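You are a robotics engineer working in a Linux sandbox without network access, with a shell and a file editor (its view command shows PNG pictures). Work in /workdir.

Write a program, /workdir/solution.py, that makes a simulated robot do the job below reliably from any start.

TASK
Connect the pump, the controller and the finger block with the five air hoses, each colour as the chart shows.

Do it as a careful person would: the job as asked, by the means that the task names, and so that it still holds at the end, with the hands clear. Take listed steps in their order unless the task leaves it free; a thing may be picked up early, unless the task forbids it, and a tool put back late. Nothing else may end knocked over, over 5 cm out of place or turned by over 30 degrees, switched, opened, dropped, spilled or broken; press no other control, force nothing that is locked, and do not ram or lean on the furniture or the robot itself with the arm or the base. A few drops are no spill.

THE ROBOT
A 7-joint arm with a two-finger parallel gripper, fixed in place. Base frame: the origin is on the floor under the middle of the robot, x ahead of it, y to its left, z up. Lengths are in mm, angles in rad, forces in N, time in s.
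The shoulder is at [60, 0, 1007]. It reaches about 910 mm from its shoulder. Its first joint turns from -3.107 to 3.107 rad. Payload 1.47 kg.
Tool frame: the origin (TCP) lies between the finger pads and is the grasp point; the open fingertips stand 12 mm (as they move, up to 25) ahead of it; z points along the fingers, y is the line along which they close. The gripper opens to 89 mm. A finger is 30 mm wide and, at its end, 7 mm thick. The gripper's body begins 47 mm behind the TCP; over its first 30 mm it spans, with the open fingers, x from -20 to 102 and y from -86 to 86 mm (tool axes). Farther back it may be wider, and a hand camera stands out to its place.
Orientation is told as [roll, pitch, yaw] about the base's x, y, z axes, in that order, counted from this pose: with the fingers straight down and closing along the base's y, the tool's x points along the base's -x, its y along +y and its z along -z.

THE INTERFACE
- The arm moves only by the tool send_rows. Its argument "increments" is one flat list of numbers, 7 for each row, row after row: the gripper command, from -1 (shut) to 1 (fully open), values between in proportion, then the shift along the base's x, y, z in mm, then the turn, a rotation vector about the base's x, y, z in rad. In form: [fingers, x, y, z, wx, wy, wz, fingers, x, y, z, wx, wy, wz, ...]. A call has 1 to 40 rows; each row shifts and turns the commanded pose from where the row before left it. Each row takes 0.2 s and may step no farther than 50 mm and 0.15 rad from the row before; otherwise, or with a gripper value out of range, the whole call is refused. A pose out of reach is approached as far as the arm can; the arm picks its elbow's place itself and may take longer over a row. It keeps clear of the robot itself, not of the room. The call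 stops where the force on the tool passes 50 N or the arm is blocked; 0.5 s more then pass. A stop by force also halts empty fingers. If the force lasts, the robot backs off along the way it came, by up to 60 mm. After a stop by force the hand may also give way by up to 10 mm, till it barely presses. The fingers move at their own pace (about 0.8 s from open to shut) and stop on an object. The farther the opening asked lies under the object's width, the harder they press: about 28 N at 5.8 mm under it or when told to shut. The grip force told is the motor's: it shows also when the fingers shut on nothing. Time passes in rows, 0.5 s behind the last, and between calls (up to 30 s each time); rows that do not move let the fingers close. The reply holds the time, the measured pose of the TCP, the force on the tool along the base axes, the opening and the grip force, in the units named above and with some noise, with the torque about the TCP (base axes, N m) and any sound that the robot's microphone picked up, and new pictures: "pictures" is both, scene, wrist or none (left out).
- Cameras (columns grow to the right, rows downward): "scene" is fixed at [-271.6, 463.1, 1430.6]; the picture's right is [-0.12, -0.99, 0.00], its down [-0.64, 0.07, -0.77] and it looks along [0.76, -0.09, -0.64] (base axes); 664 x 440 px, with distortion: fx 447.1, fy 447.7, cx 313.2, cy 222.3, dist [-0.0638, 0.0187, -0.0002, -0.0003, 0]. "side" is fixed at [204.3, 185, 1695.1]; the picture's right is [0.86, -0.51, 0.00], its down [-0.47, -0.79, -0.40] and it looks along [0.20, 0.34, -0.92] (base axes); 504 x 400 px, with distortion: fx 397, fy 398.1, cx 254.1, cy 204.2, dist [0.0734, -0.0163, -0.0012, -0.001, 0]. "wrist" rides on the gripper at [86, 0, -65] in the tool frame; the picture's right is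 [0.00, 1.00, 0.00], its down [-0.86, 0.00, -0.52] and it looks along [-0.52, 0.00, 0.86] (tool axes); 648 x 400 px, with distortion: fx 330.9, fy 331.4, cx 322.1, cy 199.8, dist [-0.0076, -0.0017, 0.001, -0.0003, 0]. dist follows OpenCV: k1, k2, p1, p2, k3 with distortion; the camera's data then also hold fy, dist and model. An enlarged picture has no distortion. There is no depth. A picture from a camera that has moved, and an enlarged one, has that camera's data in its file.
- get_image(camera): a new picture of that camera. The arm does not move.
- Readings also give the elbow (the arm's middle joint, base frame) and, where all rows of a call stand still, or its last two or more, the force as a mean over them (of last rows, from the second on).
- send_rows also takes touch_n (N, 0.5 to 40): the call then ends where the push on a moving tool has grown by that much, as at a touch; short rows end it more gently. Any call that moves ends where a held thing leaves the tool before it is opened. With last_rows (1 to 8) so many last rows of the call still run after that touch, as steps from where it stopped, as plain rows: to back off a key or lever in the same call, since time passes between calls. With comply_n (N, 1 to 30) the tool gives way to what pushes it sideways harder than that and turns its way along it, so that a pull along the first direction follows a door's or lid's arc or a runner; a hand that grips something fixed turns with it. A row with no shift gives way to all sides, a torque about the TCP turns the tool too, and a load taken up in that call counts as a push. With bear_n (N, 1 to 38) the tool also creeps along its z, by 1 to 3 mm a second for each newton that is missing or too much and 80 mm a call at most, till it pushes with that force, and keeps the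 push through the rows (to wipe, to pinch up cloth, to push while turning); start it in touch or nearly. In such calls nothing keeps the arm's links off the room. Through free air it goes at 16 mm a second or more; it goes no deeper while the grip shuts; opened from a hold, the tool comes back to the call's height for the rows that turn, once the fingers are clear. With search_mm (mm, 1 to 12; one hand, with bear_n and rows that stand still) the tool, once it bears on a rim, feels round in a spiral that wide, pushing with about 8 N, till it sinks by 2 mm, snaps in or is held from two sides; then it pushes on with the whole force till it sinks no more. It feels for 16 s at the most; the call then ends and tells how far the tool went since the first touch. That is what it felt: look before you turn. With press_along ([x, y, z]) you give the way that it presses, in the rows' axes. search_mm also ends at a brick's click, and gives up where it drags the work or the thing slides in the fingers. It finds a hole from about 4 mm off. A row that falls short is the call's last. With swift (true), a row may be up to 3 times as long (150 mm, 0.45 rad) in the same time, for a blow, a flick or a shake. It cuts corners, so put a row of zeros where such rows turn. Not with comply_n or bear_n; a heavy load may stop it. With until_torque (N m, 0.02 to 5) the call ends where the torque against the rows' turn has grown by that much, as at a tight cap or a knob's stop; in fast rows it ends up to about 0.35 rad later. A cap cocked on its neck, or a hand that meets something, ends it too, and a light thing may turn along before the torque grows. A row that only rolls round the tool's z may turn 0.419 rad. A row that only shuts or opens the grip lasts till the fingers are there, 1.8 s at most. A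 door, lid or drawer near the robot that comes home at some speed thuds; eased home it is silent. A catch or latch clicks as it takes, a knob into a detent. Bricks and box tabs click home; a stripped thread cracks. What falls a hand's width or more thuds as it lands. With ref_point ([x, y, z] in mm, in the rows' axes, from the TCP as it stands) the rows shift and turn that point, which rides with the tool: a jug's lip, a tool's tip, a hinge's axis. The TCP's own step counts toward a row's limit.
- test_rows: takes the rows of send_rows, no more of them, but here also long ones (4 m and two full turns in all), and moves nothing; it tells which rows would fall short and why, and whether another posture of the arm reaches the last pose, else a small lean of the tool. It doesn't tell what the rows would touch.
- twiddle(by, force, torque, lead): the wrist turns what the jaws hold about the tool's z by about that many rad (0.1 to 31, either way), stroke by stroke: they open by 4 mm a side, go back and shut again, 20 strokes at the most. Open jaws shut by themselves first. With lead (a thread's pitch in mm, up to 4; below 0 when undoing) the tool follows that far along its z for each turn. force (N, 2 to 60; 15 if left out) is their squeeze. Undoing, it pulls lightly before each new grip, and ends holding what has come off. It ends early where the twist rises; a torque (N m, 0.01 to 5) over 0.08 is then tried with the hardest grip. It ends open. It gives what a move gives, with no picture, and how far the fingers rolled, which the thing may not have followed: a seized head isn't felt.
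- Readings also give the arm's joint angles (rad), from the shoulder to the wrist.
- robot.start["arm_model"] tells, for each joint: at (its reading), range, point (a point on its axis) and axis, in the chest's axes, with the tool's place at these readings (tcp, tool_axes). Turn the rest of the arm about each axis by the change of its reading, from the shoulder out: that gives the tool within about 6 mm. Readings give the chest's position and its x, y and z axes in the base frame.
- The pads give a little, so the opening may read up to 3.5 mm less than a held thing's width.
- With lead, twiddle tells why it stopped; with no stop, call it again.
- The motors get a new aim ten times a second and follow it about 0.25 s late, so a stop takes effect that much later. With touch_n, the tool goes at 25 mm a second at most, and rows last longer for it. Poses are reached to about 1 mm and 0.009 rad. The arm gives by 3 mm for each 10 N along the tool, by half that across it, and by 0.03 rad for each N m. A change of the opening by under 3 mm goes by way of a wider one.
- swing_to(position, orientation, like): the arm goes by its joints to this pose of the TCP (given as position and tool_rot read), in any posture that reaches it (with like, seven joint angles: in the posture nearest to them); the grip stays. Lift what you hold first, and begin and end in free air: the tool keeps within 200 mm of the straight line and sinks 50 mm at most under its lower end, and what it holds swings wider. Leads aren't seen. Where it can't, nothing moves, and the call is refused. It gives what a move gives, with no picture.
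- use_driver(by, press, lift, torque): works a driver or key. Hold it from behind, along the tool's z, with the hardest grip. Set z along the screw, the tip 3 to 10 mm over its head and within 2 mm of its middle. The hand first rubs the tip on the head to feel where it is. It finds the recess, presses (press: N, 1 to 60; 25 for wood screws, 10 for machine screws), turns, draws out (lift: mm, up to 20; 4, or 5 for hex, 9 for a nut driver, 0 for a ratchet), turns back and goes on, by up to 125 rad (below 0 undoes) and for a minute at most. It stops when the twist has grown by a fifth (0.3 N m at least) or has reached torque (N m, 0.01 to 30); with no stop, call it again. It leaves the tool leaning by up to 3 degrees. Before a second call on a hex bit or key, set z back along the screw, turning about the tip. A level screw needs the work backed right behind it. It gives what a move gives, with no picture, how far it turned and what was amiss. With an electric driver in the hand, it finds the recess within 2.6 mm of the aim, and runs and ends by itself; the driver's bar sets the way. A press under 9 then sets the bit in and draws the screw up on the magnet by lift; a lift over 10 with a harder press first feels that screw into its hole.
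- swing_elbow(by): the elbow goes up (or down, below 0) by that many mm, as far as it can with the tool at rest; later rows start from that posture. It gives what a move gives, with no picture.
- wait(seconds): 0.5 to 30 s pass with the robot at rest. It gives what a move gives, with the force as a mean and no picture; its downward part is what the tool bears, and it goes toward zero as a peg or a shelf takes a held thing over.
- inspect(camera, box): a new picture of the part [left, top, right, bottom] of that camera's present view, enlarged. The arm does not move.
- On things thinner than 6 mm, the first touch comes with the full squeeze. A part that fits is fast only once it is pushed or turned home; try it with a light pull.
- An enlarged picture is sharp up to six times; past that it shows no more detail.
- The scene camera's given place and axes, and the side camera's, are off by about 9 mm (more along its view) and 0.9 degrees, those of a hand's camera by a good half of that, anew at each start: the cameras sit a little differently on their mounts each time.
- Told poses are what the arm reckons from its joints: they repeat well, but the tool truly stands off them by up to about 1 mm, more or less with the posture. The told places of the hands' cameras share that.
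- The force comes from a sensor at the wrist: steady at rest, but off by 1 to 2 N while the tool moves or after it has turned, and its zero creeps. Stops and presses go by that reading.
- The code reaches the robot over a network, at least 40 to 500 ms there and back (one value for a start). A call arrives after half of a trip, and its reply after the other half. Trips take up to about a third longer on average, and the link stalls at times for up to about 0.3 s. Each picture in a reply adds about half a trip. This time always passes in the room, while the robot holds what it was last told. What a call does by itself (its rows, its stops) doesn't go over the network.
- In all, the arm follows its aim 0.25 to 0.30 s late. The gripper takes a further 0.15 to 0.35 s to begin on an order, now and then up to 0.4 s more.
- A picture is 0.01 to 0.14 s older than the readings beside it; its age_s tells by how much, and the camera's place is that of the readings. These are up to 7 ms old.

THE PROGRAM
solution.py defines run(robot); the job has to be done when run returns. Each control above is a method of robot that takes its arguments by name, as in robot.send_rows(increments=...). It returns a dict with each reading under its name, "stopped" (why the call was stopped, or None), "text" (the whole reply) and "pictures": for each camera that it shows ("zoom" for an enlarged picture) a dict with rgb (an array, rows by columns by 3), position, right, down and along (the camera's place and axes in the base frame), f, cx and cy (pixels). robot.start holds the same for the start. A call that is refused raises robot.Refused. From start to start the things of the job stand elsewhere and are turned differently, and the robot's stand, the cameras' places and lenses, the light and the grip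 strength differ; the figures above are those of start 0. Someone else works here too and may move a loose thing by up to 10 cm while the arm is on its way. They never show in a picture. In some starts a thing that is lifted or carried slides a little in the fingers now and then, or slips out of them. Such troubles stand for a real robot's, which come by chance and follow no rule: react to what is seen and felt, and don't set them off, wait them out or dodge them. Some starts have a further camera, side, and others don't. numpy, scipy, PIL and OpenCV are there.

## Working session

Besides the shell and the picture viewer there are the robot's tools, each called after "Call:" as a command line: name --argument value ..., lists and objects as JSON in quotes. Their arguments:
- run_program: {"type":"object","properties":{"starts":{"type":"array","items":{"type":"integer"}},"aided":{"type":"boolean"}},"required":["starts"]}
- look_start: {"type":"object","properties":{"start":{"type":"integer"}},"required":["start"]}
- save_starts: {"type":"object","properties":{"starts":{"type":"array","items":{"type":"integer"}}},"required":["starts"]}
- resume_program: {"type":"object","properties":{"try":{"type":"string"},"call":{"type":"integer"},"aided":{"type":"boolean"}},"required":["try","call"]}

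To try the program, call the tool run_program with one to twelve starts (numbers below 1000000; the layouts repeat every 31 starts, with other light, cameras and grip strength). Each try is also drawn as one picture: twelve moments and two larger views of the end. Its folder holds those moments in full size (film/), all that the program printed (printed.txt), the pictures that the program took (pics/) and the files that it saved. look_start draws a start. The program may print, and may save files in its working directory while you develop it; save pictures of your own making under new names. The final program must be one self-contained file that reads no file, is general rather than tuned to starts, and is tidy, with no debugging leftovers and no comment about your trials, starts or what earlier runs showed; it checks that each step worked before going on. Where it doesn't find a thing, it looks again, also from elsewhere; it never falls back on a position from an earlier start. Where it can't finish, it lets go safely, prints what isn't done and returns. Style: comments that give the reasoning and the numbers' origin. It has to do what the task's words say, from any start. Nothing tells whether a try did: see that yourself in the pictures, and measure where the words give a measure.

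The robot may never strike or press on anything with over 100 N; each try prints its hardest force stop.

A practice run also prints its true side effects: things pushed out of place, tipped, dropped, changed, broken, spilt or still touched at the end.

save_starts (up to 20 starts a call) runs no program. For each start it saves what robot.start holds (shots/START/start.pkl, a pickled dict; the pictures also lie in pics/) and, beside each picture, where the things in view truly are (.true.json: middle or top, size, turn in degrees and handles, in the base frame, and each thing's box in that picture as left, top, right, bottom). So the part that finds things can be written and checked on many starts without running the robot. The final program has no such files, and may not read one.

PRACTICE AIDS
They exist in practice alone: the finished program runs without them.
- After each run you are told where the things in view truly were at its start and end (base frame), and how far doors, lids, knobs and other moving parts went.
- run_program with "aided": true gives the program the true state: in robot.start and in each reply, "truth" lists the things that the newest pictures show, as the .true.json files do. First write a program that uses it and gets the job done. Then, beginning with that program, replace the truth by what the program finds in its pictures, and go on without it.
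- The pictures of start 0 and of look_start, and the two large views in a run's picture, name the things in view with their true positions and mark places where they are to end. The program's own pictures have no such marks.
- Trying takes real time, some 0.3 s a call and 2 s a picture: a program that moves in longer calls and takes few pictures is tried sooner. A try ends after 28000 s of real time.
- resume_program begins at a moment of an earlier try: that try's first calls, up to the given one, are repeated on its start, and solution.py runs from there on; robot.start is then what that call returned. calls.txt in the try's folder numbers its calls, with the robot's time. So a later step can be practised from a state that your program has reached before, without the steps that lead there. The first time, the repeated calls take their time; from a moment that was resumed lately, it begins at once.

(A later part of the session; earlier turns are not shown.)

```bash
cd /workdir; cat dev/src/e_grasp.py
```

```text
# ---------------------------------------------------------------- room for the fingers

REGION = (-240.0, 620.0, -300.0, 0.0)    # u and f, from and to: where plugs can lie
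CELL = 1.5
LEVELS = np.array([2.5, 6, 10, 14, 19, 25, 32, 39, 46])    # heights at which hoses are looked for
FINGER_REACH = 23.6    # fingertips ahead of the TCP when nearly shut, by touching the bench
# The hand leans back, or its body would meet the soft fingers that stand on the finger block.
LEAN, LEAST_LEAN, MOST_LEAN = -0.21, -0.15, -0.42
GRIP_AT = -12.0        # TCP along the plug: the pads then stop 4 mm short of the box
HOSE_LENGTH = 660      # a little over a hose's length, as traced in pictures
DRAG_LIFT = 16.0       # a hose is drawn this high, so that the fingertips pass over lying plugs


@functools.lru_cache(maxsize=None)
def hand_points(opening):
    """Points on the undersides of the gripper, in the tool frame: fingertips, the gap between them, the rest.

    The fingers' and the body's sizes are from the robot's data, the linkage's from pictures of the hand.
    """
    def block(xs, ys, zs):
        return [(x, side * y, z) for x in xs for y in ys for z in zs for side in (-1, 1)]

    inner = opening / 2
    tips = block(np.linspace(-15, 15, 11), inner + np.linspace(0, 7, 4), [FINGER_REACH])
    gap = block(np.linspace(-12, 15, 10), np.arange(1, inner, 2), [FINGER_REACH])
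    rest = block([-15, 15], [inner, inner + 7], np.linspace(15, -16, 5))
    rest += block(np.linspace(-8, 8, 5), [inner + 10, inner + 13], [15, 0, -16])
    for z in np.linspace(-20, -47, 8):    # the linkage flares out
        rest += block(np.linspace(-18, 18, 5), [0, np.interp(-z, [18, 47], [inner + 13, 58])], [z])
    rest += block(np.linspace(-20, 102, 14), [0, 12, 25, 40], [-47])
    rest += block([-20, 0, 20], [66], [-70]) + block([-58], [0, 30], [-83, -118])
    return np.array(tips), np.array(gap), np.array(rest)


def map_values(values, points):
    """Values of a map over the bench (its last two axes) at these points."""
    column = np.clip(np.rint((points[..., 0] - REGION[0]) / CELL).astype(int), 0, values.shape[-1] - 1)
    row = np.clip(np.rint((points[..., 1] - REGION[2]) / CELL).astype(int), 0, values.shape[-2] - 1)
    return values[..., row, column]


class Scene:
    """The loose plugs, and where hoses run, from several pictures."""

    def __init__(self, sights, chart, seated):
        self.sights = sights
        self.seated = [Plug.seated(chart[port], port) for port in seated]
        self.loose = []
        for colour in (0, 2, 3, WHITE, YELLOW):    # the harder ones last, when more is explained
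            count = 2 - sum(plug.colour == colour for plug in self.seated)
            self.loose += find_plugs(sights, colour, count, self.seated + self.loose, REGION)

        # A hose can only be where all pictures show its colour, but for those in which something hides the place.
        u, f = np.meshgrid(np.arange(*REGION[:2], CELL), np.arange(REGION[2], 90, CELL))
        self.cells = np.dstack([u, f, np.zeros_like(u)])
        self.hoses = np.zeros((len(COLOURS), len(LEVELS), *u.shape), np.float32)
        self.unexplained = [sight.unexplained(self.seated + self.loose) for sight in sights]
        images = [np.dstack([sight.colours, 1 - cv2.dilate(sight.colours.max(2), np.ones((2, 2)))]) * counts[..., None]
                  for sight, counts in zip(sights, self.unexplained)]
        for level, height in enumerate(LEVELS):
            for rows in np.array_split(np.flatnonzero(f[:, 0] < -2), 5):    # in strips, to spare memory
                seen = np.array([sight.view.sample(image, self.cells[rows] + height * UP)
                                 for sight, image in zip(sights, images)])
                shown = np.sort(seen[..., :-1], axis=0)[-2 if level else -1]    # one picture tells no height
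                self.hoses[:, level, rows] = np.moveaxis(np.minimum(shown, 1 - seen[..., -1:].max(0)), -1, 0)

    def trace_hose(self, plug, length=150):
        """Points 6 mm apart along the hose that leaves a plug, as far as it can be followed."""
        shown = gaussian_filter(self.hoses[plug.colour], (0, 0.8, 0.8))
        paths, gains = plug.along([[COLLAR[0]]]), np.ones((1, 1))
        headings, scores = np.array([plug.heading - np.pi / 2]), np.zeros(1)
        levels = np.abs(LEVELS - plug.middle[2]).argmin(keepdims=True)
        turns, climbs = (grid.ravel() for grid in np.meshgrid(np.linspace(-0.4, 0.4, 9), [-1, 0, 1]))
        for _ in range(length // 6):    # a beam search, which bridges the gaps where other hoses cross
            headings = np.add.outer(headings, turns).ravel()
            levels = np.clip(np.add.outer(levels, climbs).ravel(), 0, len(LEVELS) - 1)
            paths, gains = np.repeat(paths, len(turns), axis=0), np.repeat(gains, len(turns), axis=0)
            ends = np.c_[paths[:, -1, :2] + 6 * np.c_[np.cos(headings), np.sin(headings)], LEVELS[levels]]
            new = (np.linalg.norm((paths[:, :-2] - ends[:, None]) * [1, 1, 0.3], axis=2) > 6).all(1)
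            gain = map_values(shown, ends)[levels, np.arange(len(ends))] * new
            scores = np.add.outer(scores, -2 * turns ** 2 - 0.15 * np.abs(climbs)).ravel() + gain - 0.03 * levels
            order = np.argsort(-scores)
            _, firsts = np.unique(np.c_[ends[:, :2] // CELL, levels][order], axis=0, return_index=True)
            kept = order[np.sort(firsts)[:150]]
            paths, gains = np.concatenate([paths, ends[:, None]], axis=1)[kept], np.c_[gains, gain][kept]
            headings, levels, scores = headings[kept], levels[kept], scores[kept]
        return paths[0, :np.cumsum(gains[0] - 0.3).argmax() + 1]

    def lying_over(self, plug):
        """The colours of the hoses that lie over a plug's half of its own: they hide it where they cross."""
        path, over = self.trace_hose(plug, HOSE_LENGTH // 2), set()
        if len(path) < 3:
            return over
        points = np.linspace(path[:-1], path[1:], 6, endpoint=False, axis=1).reshape(-1, 3)    # 1 mm apart
        across = np.repeat(unit(np.cross(np.diff(path, axis=0), UP)), 6, axis=0)
        band = points + np.multiply.outer([0, -3, -1.5, 1.5, 3], across)    # the trace may be 3 mm beside the hose
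        for sight, counts in zip(self.sights, self.unexplained):
            shown = sight.view.sample(sight.colours, band) * sight.view.sample(counts, band)[..., None]
            own = shown[..., plug.colour].max(0) > 0.4
            gaps = binary_closing(own, np.ones(21)) & ~own    # a slanting crossing hides up to 20 mm
            over |= set(np.flatnonzero((shown[0, gaps] > 0.6).sum(0) > 2))
        return over

    def lost_ends(self):
        """For each plug that does not show: a stand-in at the place to which its hose can be followed."""
        ends = []
        for plug in self.seated + self.loose:
            if sum(other.colour == plug.colour for other in self.seated + self.loose) == 1:
                path = self.trace_hose(plug, HOSE_LENGTH)
                path = path[:np.argmax(np.r_[path[:, 0], np.inf] > BENCH_END + 20)]
                if len(path) > 12:
                    ends.append(Plug.ending(plug.colour, path[-1], path[-5]))
        return ends


class Room:
    """Heights of what stands in the hand's way, but for some plugs and for a stretch of hose."""

    def __init__(self, scene, but=(), but_hose=None):
        u, f = scene.cells[..., 0], scene.cells[..., 1]
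        self.solid = []    # with the margin that the hand needs, and with one that is comfortable
        for margin in (1.0, 3.5):
            top = np.where((f > -margin) & (u > -50) & (u < PORT_U[-1] + 50), BOX_H + margin, -99.0)
            top[(f > 25 - margin) & (np.abs(u - PORT_U[8]) < 65)] = 190    # the soft fingers
            for plug in scene.seated + scene.loose:
                if plug not in but:
                    near = (np.abs(u - plug.middle[0]) < 30) & (np.abs(f - plug.middle[1]) < 30)
                    covered = plug.distance(scene.cells[near] + plug.middle[2] * UP) < margin
                    top[near] = np.maximum(top[near], np.where(covered, plug.middle[2] + BARREL[2], -99.0))
            self.solid.append(top)
        filled = scene.hoses > 0.6
        if but_hose is not None:
            colour, path = but_hose
            corners = ((path[:, :2] - REGION[::2]) / CELL).round().astype(np.int32)
            own = cv2.polylines(np.zeros(u.shape, np.uint8), [corners], False, 1, round(11 / CELL))
            filled[colour, :, own > 0] = False
        self.hose_top = (filled.any(0) * (LEVELS + HOSE_RADIUS)[:, None, None]).max(0)

    def cost(self, place, axes, opening):
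        """How awkward it is to come down to a pose: 0 if all is clear, about 1 with a hose in the way."""
        tips, gap, rest = (place + points @ axes.T for points in hand_points(opening))
        points = np.r_[tips, gap, rest]
        if (map_values(self.solid[0], points) > points[:, 2]).any():
            return np.inf
        between = map_values(self.hose_top, gap) - gap[:, 2].min()
        return (0.1 * np.sqrt((map_values(self.solid[1], points) > points[:, 2]).sum())
                + 3.0 * np.mean(map_values(self.hose_top, tips) > tips[:, 2])
                + 1.0 * np.mean(map_values(self.hose_top, rest) > rest[:, 2])
                + 1.5 * np.mean(between > 0) + 4.0 * np.mean(between > 12))


class Grasp:
    """A pose of the tool in the bench frame, for gripping a thing whose middle is at target.

    With a run-up the fingers come down that far ahead of the pose, at entry, and slide back to it.
    """

    def __init__(self, target, frame, lean, along, side, opening, run_up=0):
        self.target, self.opening, self.run_up, self.cost = target, opening, run_up, 0.0
        self.axes = frame @ tool_axes(0, lean, 0)
        place, up = target + frame @ [along, side, 0], frame[:, 2]
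        bite = (target - place - self.axes @ [15, 0, FINGER_REACH]) @ up
        lowest = (place + hand_points(opening)[0] @ self.axes.T)[:, 2].min()
        # The fingertips go 7 mm under the thing's middle, or to 1 mm over the bench.
        lift = max(bite - 7, (1 - lowest) / up[2])
        self.place, self.bite, self.tip_height = place + lift * up, bite - lift, lowest + lift * up[2]
        self.entry = self.place + run_up * frame[:, 0]

    def shunned(self, failed):
        """The cost of being like a grasp that failed, and a little for being near one."""
        distances = np.array([np.linalg.norm(self.place - other.place) for other in failed])
        return np.sum(0.4 * np.exp(-distances / 5) + 0.25 * np.exp(-(distances / 25) ** 2))


def combing_grasp(scene, room, plug, lean, failed):
    """A grasp on a plug that has another close alongside, or None.

    No finger fits between the two from above. But one that slides in from ahead pushes the other plug back.
    """
    beside = [other for other in scene.loose if crowds(other, plug) and other.axis @ plug.axis > 0.8
              and abs((other.middle - plug.middle) @ plug.axes[:, 1]) > 10]
    if not beside or max(each.middle[2] for each in (plug, *beside)) > BARREL[2] + 4:    # all have to lie on the bench
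        return None
    # At this opening a finger passes 2.5 mm from the barrel, and meets the nozzle of a plug that touches it.
    choices = [Grasp(plug.middle, plug_axes(plug.heading), lean, GRIP_AT, 0, 18, run_up) for run_up in range(15, 80, 3)]
    there = Room(scene, [plug, *beside]).cost(choices[0].place, choices[0].axes, 18) + choices[0].shunned(failed)
    for grasp in choices:
        grasp.cost = 0.6 + there + room.cost(grasp.entry, grasp.axes, 18) + 0.004 * grasp.run_up
    return min(choices, key=lambda grasp: grasp.cost)


def barrel_grasps(scene, plug, failed=(), lean=LEAN):
    """For each twist of the hand against a plug the grasp on its barrel that keeps best clear; the best first."""
    room = Room(scene, [plug])
    combing = combing_grasp(scene, room, plug, lean, failed)
    found = [combing] if combing and combing.cost < np.inf else []
    pitch = plug.rise - np.clip(plug.rise, -0.1, 0.04)    # so much tilt the hand's lean can make up for at the port
    for twist in (0, -0.12, 0.12, -0.3, 0.3, -0.5, 0.5):
        choices = []
        for opening, side, roll in itertools.product((26, 22, 18, 34, 38), (0, -2, 2, -4, 4), (0, -0.15, 0.15)):
            # The closing fingers turn the plug into line, if they get down on both sides of it.
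            slack = opening / 2 - abs(side) - BARREL[2] - 15 * abs(np.sin(twist))
            if 2 <= slack < 10:
                grasp = Grasp(plug.middle, plug_axes(plug.heading + twist, pitch, roll), lean, GRIP_AT, side, opening)
                grasp.cost = (room.cost(grasp.place, grasp.axes, opening) + grasp.shunned(failed)
                              + 0.5 * abs(twist) + abs(roll) + 0.02 * abs(side) + 0.15 / slack + 0.003 * opening
                              + 0.15 * max(4 - grasp.bite, 0))
                choices += [grasp] * bool(grasp.bite > 2.5 and grasp.cost < np.inf)
        found += sorted(choices, key=lambda grasp: grasp.cost)[:1]
    return sorted(found, key=lambda grasp: grasp.cost)


def hose_grasps(scene, plug, path, failed=()):
    """Grasps on the hose behind a plug, the best first."""
    room, found = Room(scene, (), (plug.colour, path)), []
    for i in range(3, len(path) - 2):
        stretch = path[i - 2:i + 3]
        ahead = stretch[0] - stretch[-1]
        frame = plug_axes(np.arctan2(-ahead[0], ahead[1]))
        middle = np.r_[stretch[:, :2].mean(0), stretch[:, 2].min()]
        choices = []
        for opening, side in ((18, 0), (18, -3), (18, 3), (13, 0)):
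            grasp = Grasp(middle, frame, -0.06, -1.5, side, opening)
            grasp.cost = (2 * room.cost(grasp.place, grasp.axes, opening) + grasp.shunned(failed)
                          + 0.02 * abs(side) + 0.5 / opening + 0.004 * 6 * i)
            choices.append(grasp)
        if middle[0] < BENCH_END - 15:
            found.append(min(choices, key=lambda grasp: grasp.cost))
    return sorted((grasp for grasp in found if grasp.cost < np.inf), key=lambda grasp: grasp.cost)


# ---------------------------------------------------------------- the order of the work

def covering(plug, port, drifts=(0.0,)):
    """From 0 to 1: how badly a plug in this port would be in the way of gripping a loose plug.

    The hand needs 24 mm beside a seated plug, and is at ease with 38. The loose one may yet drift.
    """
    lane = np.add.outer(plug.along([-15, 10])[:, 0], drifts)
    return float(np.clip((38 - max(lane.min() - PORT_U[port], PORT_U[port] - lane.max())) / 16, 0, 1)) ** 2


def crowds(other, plug):
    """Whether another plug lies where a finger has to go."""
    return other is not plug and other.distance(plug.along(np.linspace(-19, 8, 7))).min() < 17


def falling(plug, partner):
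    """From 0 to 1: the risk that a plug slides off the bench while its hose's other end goes to a port.

    The hose is stiff enough to push it along its own axis, by up to 80 % of the other end's way forward.
    """
    pushed = 0.8 * max(-partner.middle[1], 0) * max(plug.axis[0], 0)
    return float(np.clip((plug.middle[0] + pushed - BENCH_END + 55) / 40, 0, 1))


def wedging(plug, partner):
    """From 0 to 1: the risk that a slanting plug gets too near the boxes while its hose's other end goes to a port.

    It follows about half of that end's way forward. The hand is 66 mm wide to either side, and twists by 0.4 rad.
    """
    left = max(-plug.middle[1] + 0.55 * (partner.middle[1] + NOZZLE[0]), NOZZLE[1] * plug.axis[1])
    return float(np.clip((12 + 66 * np.sin(np.clip(abs(plug.heading) - 0.4, 0, np.pi / 2)) - left) / 25, 0, 1))


def plan_order(scene, chart, seated, first_cost):
    """The plug and port to do next, such that seated plugs come to cover the fewest loose ones.

    A search over all orders, and over both ways round for each hose.
    """
    loose, ports = scene.loose, [port for port in range(10) if port not in seated]
    over = [scene.lying_over(plug) for plug in loose]
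    crowding = [[crowds(other, plug) for other in loose] for plug in loose]
    risks = [[2 * falling(other, plug) + 1.5 * wedging(other, plug) for other in loose] for plug in loose]
    partners = [[j for j, other in enumerate(loose) if other.colour == plug.colour and other is not plug]
                for plug in loose]

    @functools.lru_cache(maxsize=None)
    def cover(i, port, partner_port, far_port, waited):
        """How badly a filled port, whose hose ends in far_port, will cover a loose plug after so many steps."""
        # Each step may nudge a loose plug a little. When its hose's other end is lifted, the loop
        # springs open by about 15 mm, and the plug follows a carry towards its own side a little.
        drifts, distance = [-2.0 * waited, 2.0 * waited], -loose[i].middle[1]
        if partner_port is not None:
            other = loose[partners[i][0]].middle
            outward = np.sign(loose[i].middle[0] - other[0])
            drifts.append(outward * (15 + 0.15 * max(outward * (PORT_U[partner_port] - other[0]), 0)))
            distance += 0.4 * other[1]
        elif port in seated and (far_port is None or far_port in seated) and distance > 70:
            return min(first_cost[i], 1.0) / 1.5    # that hose is there to be seen, and is in the grasp's cost
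        # Far from the boxes only the seated plug's hose may come to lie in the way. With its far
        # end in a port too, it lies in a V whose tip is 220 mm from the boxes.
        bend = 0 if far_port is None else np.interp(distance, [50, 220], [0, 0.5]) * (PORT_U[far_port] - PORT_U[port])
        weight = np.interp(distance, [55, 140], [1, 0.5 if bend else 0.35])
        return weight * covering(loose[i], port, np.array(drifts) - bend)

    @functools.lru_cache(maxsize=None)
    def rest(left, filled):
        """The least cost of the plugs that are left once these further ports are filled, and its first step."""
        best = (np.inf if left else 0.0, None, None)
        # An end that waits for its turn wanders along the boxes, so finish a hose soon.
        waiting = 0.06 * sum(not any(j in left for j in partners[i]) for i in left)
        taken = {*filled, *seated}
        far = {port: next((other for other in taken - {port} if chart[other] == chart[port]), None) for port in taken}
        for i in left:
            plug = loose[i]
            own = next((port for port in filled if chart[port] == plug.colour), None)
            if filled:
                trouble = (max(0.1, *(1.5 * cover(i, port, own, far[port], min(len(filled), 4)) for port in taken))
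                           + 0.7 * any(crowding[i][j] for j in left))
            else:
                trouble = first_cost[i]
            trouble += waiting + sum(risks[i][j] for j in partners[i] if j in left)
            first_end = any(j in left for j in partners[i])
            free = [port for port in ports if chart[port] == plug.colour and port not in filled]
            for port in free:
                # A long carry swings the hose about, and with it the loose hoses that lie on it.
                way = abs(PORT_U[port] - plug.middle[0]) / 200
                cost = trouble + (0.3 if first_end else 0.05) * way ** 2
                cost += 0.3 * (0.3 + way) * any(loose[j].colour in over[i] for j in left)
                # Ends that change sides twist the loop, which then hooks other hoses.
                if first_end and (plug.middle[0] < loose[partners[i][0]].middle[0]) != (port == free[0]):
                    cost += 0.4
                cost += rest(left - {i}, filled | {port})[0]
                best = min(best, (cost, i, port), key=lambda choice: choice[0])
        return best

    _, i, port = rest(frozenset(range(len(loose))), frozenset())
    rest.cache_clear()    # a function that calls itself is not freed on return
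    return loose[i], port


def lying_cost(scene, room, plug, moved, chart, coming):
    """How bad a place it is for a plug to be moved to. coming are the ports that are about to be filled."""
    grasp = Grasp(moved.middle, moved.axes, LEAN, GRIP_AT, 0, 26)
    others = [other for other in scene.loose if other is not plug]
    if not (-130 < moved.middle[0] < BENCH_END - 20 and moved.middle[1] > -240):
        return np.inf
    return (min(room.cost(grasp.place, grasp.axes, 26), 3.0)
            + 1.5 * any(crowds(moved, other) or crowds(other, moved) for other in others)
            + 3.0 * max((covering(moved, port) for port in coming), default=0)
            + 0.4 * max(covering(moved, port) for port in range(10) if chart[port] != plug.colour)
            + sum(falling(moved, other) for other in others if other.colour == plug.colour)
            + sum((plug.middle[0] < other.middle[0]) != (moved.middle[0] < other.middle[0])    # a twisted loop
                  for other in others if other.colour == plug.colour)
            + 0.3 * moved.heading ** 2)


def parking_place(scene, plug, chart, coming, heading=0.0, near=None):
    """Where best to lay a plug that is gripped by its barrel: near where it lay, or near another place."""
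    room = Room(scene, [plug], (plug.colour, scene.trace_hose(plug)))
    near = plug.middle if near is None else near
    places = [Plug(plug.colour, [u, f, BARREL[2]], heading) for u in np.arange(-100, BENCH_END - 25, 5)
              for f in np.clip(near[1] + np.array([0, -25, -50, 25]), -170, -45) if abs(u - near[0]) < 200]
    return min(places, key=lambda moved: lying_cost(scene, room, plug, moved, chart, coming)
               + 0.003 * np.linalg.norm(moved.middle - near))


def along_boxes(plug):
    """Whether a plug lies aslant with its nozzle at the boxes' fronts."""
    return abs(plug.heading) > 0.5 and plug.along(NOZZLE[1])[1] > -12


def after_drag(plug, pivot, grip, shift):
    """Where a plug comes to rest when its hose is gripped, moved by shift, and let go.

    The hose is springy. It straightens from its loop through the place where it was let go, and takes
    back a third of a move along itself, or the first 40 mm if it was pressing the plug against a box.
    """
    strand, length = unit((grip + shift - pivot) * [1, 1, 0]), np.linalg.norm(plug.middle - grip)
    back = np.linalg.norm(grip - pivot) - np.linalg.norm(grip + shift - pivot)
    length += max(back / 3, min(back, 40) if plug.along(NOZZLE[1])[1] > -6 else -np.inf)
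    room = np.clip(-(grip + shift)[1] / (length + NOZZLE[1]), 0, 1)
    if along_boxes(plug) and strand[1] > room:    # it cannot swing past the boxes, and slides along them
        strand = np.array([np.sign(plug.axis[0]) * np.sqrt(1 - room ** 2), room, 0])
    middle = grip + shift + length * strand
    middle[1:] = min(middle[1], -NOZZLE[1] - 1), BARREL[2]
    return Plug(plug.colour, middle, np.arctan2(-strand[0], strand[1]))


def repeating(shift, tried):
    """The cost of a shift for being like those that were tried and have not been enough."""
    return 0.7 * sum(min(old @ old / (shift @ shift), 1) * max(unit(old) @ unit(shift), 0) ** 8 for old in tried)


def way_cost(room, grasp, shift):
    """How much is in the way of a hand that draws a hose so far and lets it go."""
    hand = grasp.place + shift
    if hand[1] < REGION[2] or hand[0] > BENCH_END - 15:
        return np.inf
    return 0.5 * (max(room.cost(grasp.place + share * shift + DRAG_LIFT * UP, grasp.axes, 6)
                      for share in np.linspace(0.2, 1, 5)) + min(room.cost(hand + 4 * UP, grasp.axes, 13), 2.0))


def best_pull(scene, plug, chart, coming, failed, tried):
    """As best_drag, but with a grip far along the hose. The plug then follows in the hose's track."""
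    path, best = scene.trace_hose(plug, 2 * HOSE_LENGTH // 3), (np.inf, None, None)
    if len(path) < 28:    # it cannot be followed past where best_drag grips
        return best
    room = Room(scene, [plug], (plug.colour, path))
    track = [Plug.ending(plug.colour, path[i], path[i + 4]) for i in range(len(path) - 4)]
    # Each mm that it gets away from the boxes is a gain, even if a further pull is needed.
    landing = [lying_cost(scene, room, plug, moved, chart, coming) + 0.006 * moved.middle[1] for moved in track]
    for grasp in hose_grasps(scene, plug, path[22:], failed)[:5]:
        back = np.arctan2(*grasp.axes[1::-1, 0])
        for turn, distance in itertools.product(np.radians(np.arange(-45, 46, 15)), range(60, 201, 20)):
            shift = distance * heading_vector(back + turn)
            follows = min(round((distance * np.cos(turn) - 30) / 6), len(track) - 3)    # 30 mm straighten the hose
            cost = (1.5 + grasp.cost + 0.003 * distance + 0.5 * abs(turn) + repeating(shift, tried)
                    + np.mean(landing[follows - 2:follows + 3]))
            if cost < best[0]:
                best = min(best, (cost + way_cost(room, grasp, shift), grasp, shift), key=lambda drag: drag[0])
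    return best


def best_drag(scene, plug, chart, coming, failed, tried):
    """The cost, the grasp on its hose and the shift of the hand that best draw a plug clear.

    After shifts that were tried and have not been enough, the next is longer and by choice goes another way.
    """
    shortest = min(30 + 35 * len(tried), 100)
    path = scene.trace_hose(plug, 220)
    pivot = plug.middle + 270 * unit(path[-1] - plug.middle)    # the loop, half the hose's length away
    room = Room(scene, [plug], (plug.colour, path))
    partners = [other for other in scene.seated + scene.loose
                if other.colour == plug.colour and np.linalg.norm(other.middle - plug.middle) > 1]
    ways = list(itertools.product(np.radians(np.arange(-100, 101, 20)), (30, 40, 50, 65, 80, 100, 125, 150)))
    best = (np.inf, None, None)
    for grasp in hose_grasps(scene, plug, path[:26], failed)[:5]:
        back = np.arctan2(*(grasp.target - plug.middle)[1::-1])
        across = heading_vector(back + np.pi / 2)
        inward = sum(np.sign(across @ (other.middle - plug.middle)) for other in partners)
        for turn, distance in ways:
            shift = distance * heading_vector(back + turn)
            closing = max(inward * np.sin(turn), 0)    # a move that closes the loop tends to spring back
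            cost = grasp.cost + 0.003 * distance + 0.5 * closing + repeating(shift, tried)
            if distance < shortest or cost > best[0]:
                continue
            # The plug lands only roughly where it should, so there has to be room on either side.
            landings = [after_drag(plug, pivot, grasp.target, shift + side * (3 + 0.04 * distance) * across)
                        for side in (-1, 0, 1)]
            cost += np.mean([lying_cost(scene, room, plug, moved, chart, coming) for moved in landings])
            if cost < best[0]:
                best = min(best, (cost + way_cost(room, grasp, shift), grasp, shift), key=lambda drag: drag[0])
    if best[0] > 3:    # near the plug its hose is hard to get at too
        best = min(best, best_pull(scene, plug, chart, coming, failed, tried), key=lambda drag: drag[0])
    return best
```

```bash
cd /workdir; cat dev/src/f_hand.py dev/src/y_dev.py; ls -d *213* runs/* 2>/dev/null | tail -20; ls; cat dev/t71.py; cat dev/t73.py
```

```text
# ---------------------------------------------------------------- the held plug and its port, close up

def circle(at, radius, span, count):
    """Points and tangents of an arc round the x axis, span to either side of its top."""
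    angles = np.radians(np.linspace(-span, span, count))
    return np.array([[(at, radius * np.sin(a), radius * np.cos(a)), (0, np.cos(a), -np.sin(a))] for a in angles])


def fit_edges(view, place, axes, edges, ranges, spread):
    """Lay a model's edges on those of a picture. Gives its place, its axes and the match (0 to 1).

    The model may shift along the line of sight, to the left and up in the picture, tilt and turn.
    ranges are the values of these five to try first; spread is how far each is expected to be off.
    """
    line = unit(place - view.place)
    left = unit(axes[:, 1] - line * (line @ axes[:, 1]))
    shifts = np.array([line, left, np.cross(line, left)])
    points = edges[:, 0] @ axes.T
    tangents = unit(view.project(place + points + 0.1 * edges[:, 1] @ axes.T) - view.project(place + points))
    scale = view.focal[0] / np.linalg.norm(place - view.place)    # pixels a mm

    def matches(slopes, changes):
        turns = Rotation.from_rotvec(changes[:, 3:] @ axes[:, 1:].T).as_matrix()
        slope = view.sample(slopes, (place + changes[:, :3] @ shifts)[:, None] + points @ turns.transpose(0, 2, 1))
        across = slope[..., :3] * tangents[:, 1:] - slope[..., 3:] * tangents[:, :1]
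        return np.tanh(np.linalg.norm(across, axis=-1)).mean(1) - 0.01 * ((changes / spread) ** 2).sum(1)

    changes = np.array(list(itertools.product(*ranges)), float)
    steps = np.array(list(itertools.product(*[(-1, 0, 1) if len(tried) > 1 else (0,) for tried in ranges])))
    for blur in (0.35, 0.18, 0.1):    # mm
        image = cv2.GaussianBlur(np.sqrt(view.rgb.astype(np.float32)), (0, 0), blur * scale)
        slopes = np.dstack(np.gradient(image, axis=(1, 0))) * np.float32(blur * scale)
        scores = np.concatenate([matches(slopes, part) for part in np.array_split(changes, len(changes) // 3000 + 1)])
        best = changes[scores.argmax()]
        for size in (1.0, 1.0, 1.0, 0.5, 0.5, 0.5, 0.25, 0.25):
            changes = best + steps * size * blur * np.array([4, 1, 1, 0.08, 0.05])
            scores = matches(slopes, changes)
            best = changes[scores.argmax()]
    return place + best[:3] @ shifts, Rotation.from_rotvec(best[3:] @ axes[:, 1:].T).as_matrix() @ axes, scores.max()


def plug_rims():
    """The edges of a plug that show from behind and above, counted from the barrel's rear end."""
    sides = [[(s, side * COLLAR[2], 0), (1, 0, 0)]
             for side in (-1, 1) for s in np.linspace(COLLAR[0] + 1, COLLAR[1], 5)]
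    # The barrel's ends are chamfered by 0.8 mm, the collar's by 0.3 mm.
    edges = np.r_[circle(BARREL[1] - 0.8, BARREL[2], 70, 24), circle(BARREL[0], BARREL[2] - 0.8, 125, 36),
                  circle(COLLAR[1], COLLAR[2], 70, 12), circle(COLLAR[0], COLLAR[2] - 0.3, 120, 24), sides]
    edges[:, 0, 0] -= BARREL[0]    # tilting about the barrel's rear end keeps a fit's values apart
    return edges


def find_held_plug(view, middle, axes):
    """The pose of the plug between the fingers, from where it is expected.

    The camera sees it from behind: the rims' sizes give its distance, the space between them its tilt.
    """
    # The pads fix it sideways, but between them it may have slid and tilted.
    ranges = (np.arange(-9, 10, 3), np.arange(-1.5, 2, 0.75), np.arange(-7, 7.1, 0.5),
              np.arange(-0.39, 0.4, 0.03), (-0.01, 0.01))
    rear = middle + BARREL[0] * axes[:, 0]
    rear, axes, match = fit_edges(view, rear, axes, plug_rims(), ranges, [6, 2, 5, 0.25, 0.03])
    return rear - BARREL[0] * axes[:, 0], axes, match


def find_port(view, port):
    """The middle of a port in the bench frame, from the rims of its hole and of its ring."""
    edges = np.r_[circle(0, 3.5, 174, 30), circle(0, 9.0, 45, 12)]
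    across = np.arange(-4, 4.1, 0.4)
    place, _, match = fit_edges(view, PORTS[port], plug_axes(0.0), edges,
                                ((0,), across, across, (0,), (0,)), [1, 2, 2, 1, 1])
    return place + (place - view.place) * place[1] / (view.place[1] - place[1]), match


def find_gap(view, port):
    """How far a plug in a port stands out from its seat, measured against the port's ring in the same picture."""
    across = np.arange(-5, 5.1, 0.4)
    mouth, axes, _ = fit_edges(view, PORTS[port], plug_axes(0.0), circle(0, 9.0, 110, 36),
                               ((0,), across, across, (0,), (0,)), [1, 3, 3, 1, 1])
    seat = mouth + (BARREL[0] - BARREL[1]) * axes[:, 0]
    rear, _, _ = fit_edges(view, seat, axes, plug_rims(),
                           ((0,), across[9:17], across, (0,), (-0.04, 0, 0.04)), [1, 2, 5, 1, 0.1])
    ray = rear - view.place    # the plug is on this ray, at the port's height
    log("gap", PORT_NAMES[port], (mouth - PORTS[port]).round(1), (seat - rear - ray * (seat - rear)[2] / ray[2]).round(2))
    return (seat - rear - ray * (seat - rear)[2] / ray[2])[1]


import sys, os, pickle, time
sys.path.insert(0, '/workdir/dev')
import vis
np.set_printoptions(suppress=True, linewidth=200, legacy='1.25') if int(np.__version__[0]) > 1 else np.set_printoptions(suppress=True, linewidth=200)
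_n = [0]; _calls = [0, 0.0]; _t0 = time.time(); _scenes = []
def log(*a):
    with open('log.txt', 'a') as f: print('[%d %.0f %.0f]' % (_calls[0], _calls[1], time.time() - _t0), *a, file=f)
def _plain(v):
    if isinstance(v, (View, Bench, Plug, Grasp)): return dict(v.__dict__)
    return v
def keep(name, **k):
    _n[0] += 1
    if name == 'draw' or name == 'scene' and k['missing']:
        sc = k['scene']
        _scenes.append(vis.draw(globals(), sc, k.get('grasps', ()), 0.85, k.get('paths', ())))
        cv2.putText(_scenes[-1], str(_calls[0]), (3, 20), 0, .6, (255, 0, 255), 1)
        from mont import mont
        mont(_scenes, 3, 'scenes.png')
    if name == 'draw': return
    if name == 'scene': k = dict(views=[s.view.__dict__ for s in k['scene'].sights], call=_calls[0], errors=k['errors'])
    pickle.dump({a: _plain(v) for a, v in k.items()}, open('%s%03d.pkl' % (name, _calls[0]), 'wb'))
class _Cap(Exception): pass
class _Robot:
    def __init__(s, r): s._r = r; s.start = r.start; s.Refused = r.Refused
    def __getattr__(s, name):
        def call(**k):
            _calls[0] += 1
            if os.path.exists('/workdir/dev/stop') or time.time() - _t0 > float(open('/workdir/dev/cap.txt').read()): raise _Cap()
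            r = getattr(s._r, name)(**k)
            _calls[1] = r.get('time', _calls[1])
            if name == 'swing_to': log('swing', np.round(k['like'], 2))
            with open('replies.txt', 'a') as f:
                print(_calls[0], name, len(k.get('increments', [])) // 7, {a: v for a, v in k.items() if a != 'increments'}, [r.get(a) for a in ('time', 'position', 'tool_rot', 'force', 'width', 'joint angles', 'heard', 'stopped')], file=f)
            if r.get('stopped') and 'as much as was asked' not in r['stopped']: log('STOP', r['stopped'])
            [log('TEXT', l[:200]) for l in r.get('text', '').split('\n') if 'short' in l or 'reach' in l]
            if r.get('heard') and r['heard'] != 'snap': log('HEARD', r['heard'])
            return r
        return call
_run = run
def run(robot):
    if robot.start.get('time', 0) > 1 and not open('/workdir/dev/resume.txt').read().strip():
        def stop(s, again=0): raise _Cap()
        Job.survey = stop
    elif robot.start.get('time', 0) > 1:
        import glob
        src = open('/workdir/dev/resume.txt').read().strip()
        c = pickle.load(open(sorted(glob.glob('/workdir/' + src + '/cal*.pkl'))[0], 'rb'))
        init = Job.__init__
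        def init2(self, r):
            init(self, r); self.bench = Bench(c['bench']['origin'], c['bench']['heading']); self.calibration = Calibration(self.bench); self.calibration.seen = c['seen']; self.sights([]); self.arm.free_height = self.bench.origin[2] + 200; self.chart = c['chart']; self.clicked = set(eval(open('/workdir/dev/clicked.txt').read()))
        Job.__init__ = init2; Job.find_bench = Job.find_chart = lambda s: None
        if os.path.exists('/workdir/dev/hook.py'): exec(open('/workdir/dev/hook.py').read(), globals())
    try: _run(_Robot(robot))
    except _Cap: print('dev cap')
    log('end')
runs/043_start200
runs/043_start201
runs/043_start202
runs/043_start205
runs/043_start215
runs/043_start218
runs/043_start220
runs/043_start224
runs/044_start206
runs/044_start208
runs/044_start211
runs/044_start213
runs/044_start221
runs/044_start222
runs/044_start234
runs/044_start235
runs/044_start238
runs/044_start240
runs/044_start241
runs/044_start274
dev
pics
runs
shots
solution.py
start0
from off import *
run=sys.argv[1]; c=calib(run); chart=[0,1,0,1,3,2,4,4,3,2]; ims=[]
for g in groups(run,c):
    if str(g[0]) in sys.argv[2:]:
        S=sights(run,c,g); ports={p:x for p in range(10) if (x:=depth_in_port(S,chart[p],p)) is not None}
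        sc=Scene(S,chart,ports); out=[]; costs=[]
        for p in sc.loose:
            gs=barrel_grasps(sc,p); costs.append(min(gs[0].cost,5) if gs else 5)
            out.append('%s %.0f,%.0f,%.0f %.0f°: %.2f over %s'%(COLOURS[p.colour],*p.middle,np.degrees(p.heading),costs[-1],[COLOURS[k] for k in sc.lying_over(p)]))
        p,port=plan_order(sc,chart,set(ports),costs)
        print(g[0],'\n  '+'\n  '.join(out),'\n  ->',COLOURS[p.colour],p.middle.round(),PORT_NAMES[port],flush=True)
        im=mosaic(S,-100,420,640/520,f1=-330); cv2.putText(im,str(g[0]),(3,im.shape[0]-6),0,.6,(255,0,255),2); ims.append(im)
mont(ims,2,'/workdir/dev/v/a.png')
from off import *
import time
run=sys.argv[1]; c=calib(run); chart=[0,1,0,1,3,2,4,4,3,2]; ims=[]
for g in groups(run,c):
    if str(g[0]) in sys.argv[2:]:
        S=sights(run,c,g); ports={p:x for p in range(10) if (x:=depth_in_port(S,chart[p],p)) is not None}
        sc=Scene(S,chart,ports); im=mosaic(S,-100,420,640/520,f1=-330); k=640/520
        px=lambda p:(int((p[0]+100)*k),int((25-p[1])*k))
        for p in sc.loose:
            gs=barrel_grasps(sc,p)
            if gs and gs[0].cost<3: continue
            t=time.time(); d=best_drag(sc,p,chart,(),[],[]); q=best_pull(sc,p,chart,(),[],[])
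            for x in sc.trace_hose(p,440): cv2.circle(im,px(x),1,(0,0,0),-1)
            for n,e,col in (('drag',d,(255,255,255)),('pull',q,(255,0,255))):
                if e[1]:
                    print(g[0],COLOURS[p.colour],n,'%.2f'%e[0],'grasp %.2f'%e[1].cost,e[1].target.round(),e[2].round(),'%.1fs'%(time.time()-t)); cv2.arrowedLine(im,px(e[1].target),px(e[1].target+e[2]),col,1)
        cv2.putText(im,str(g[0]),(3,im.shape[0]-6),0,.6,(255,0,255),2); ims.append(im)
mont(ims,2,'/workdir/dev/v/a.png')
```

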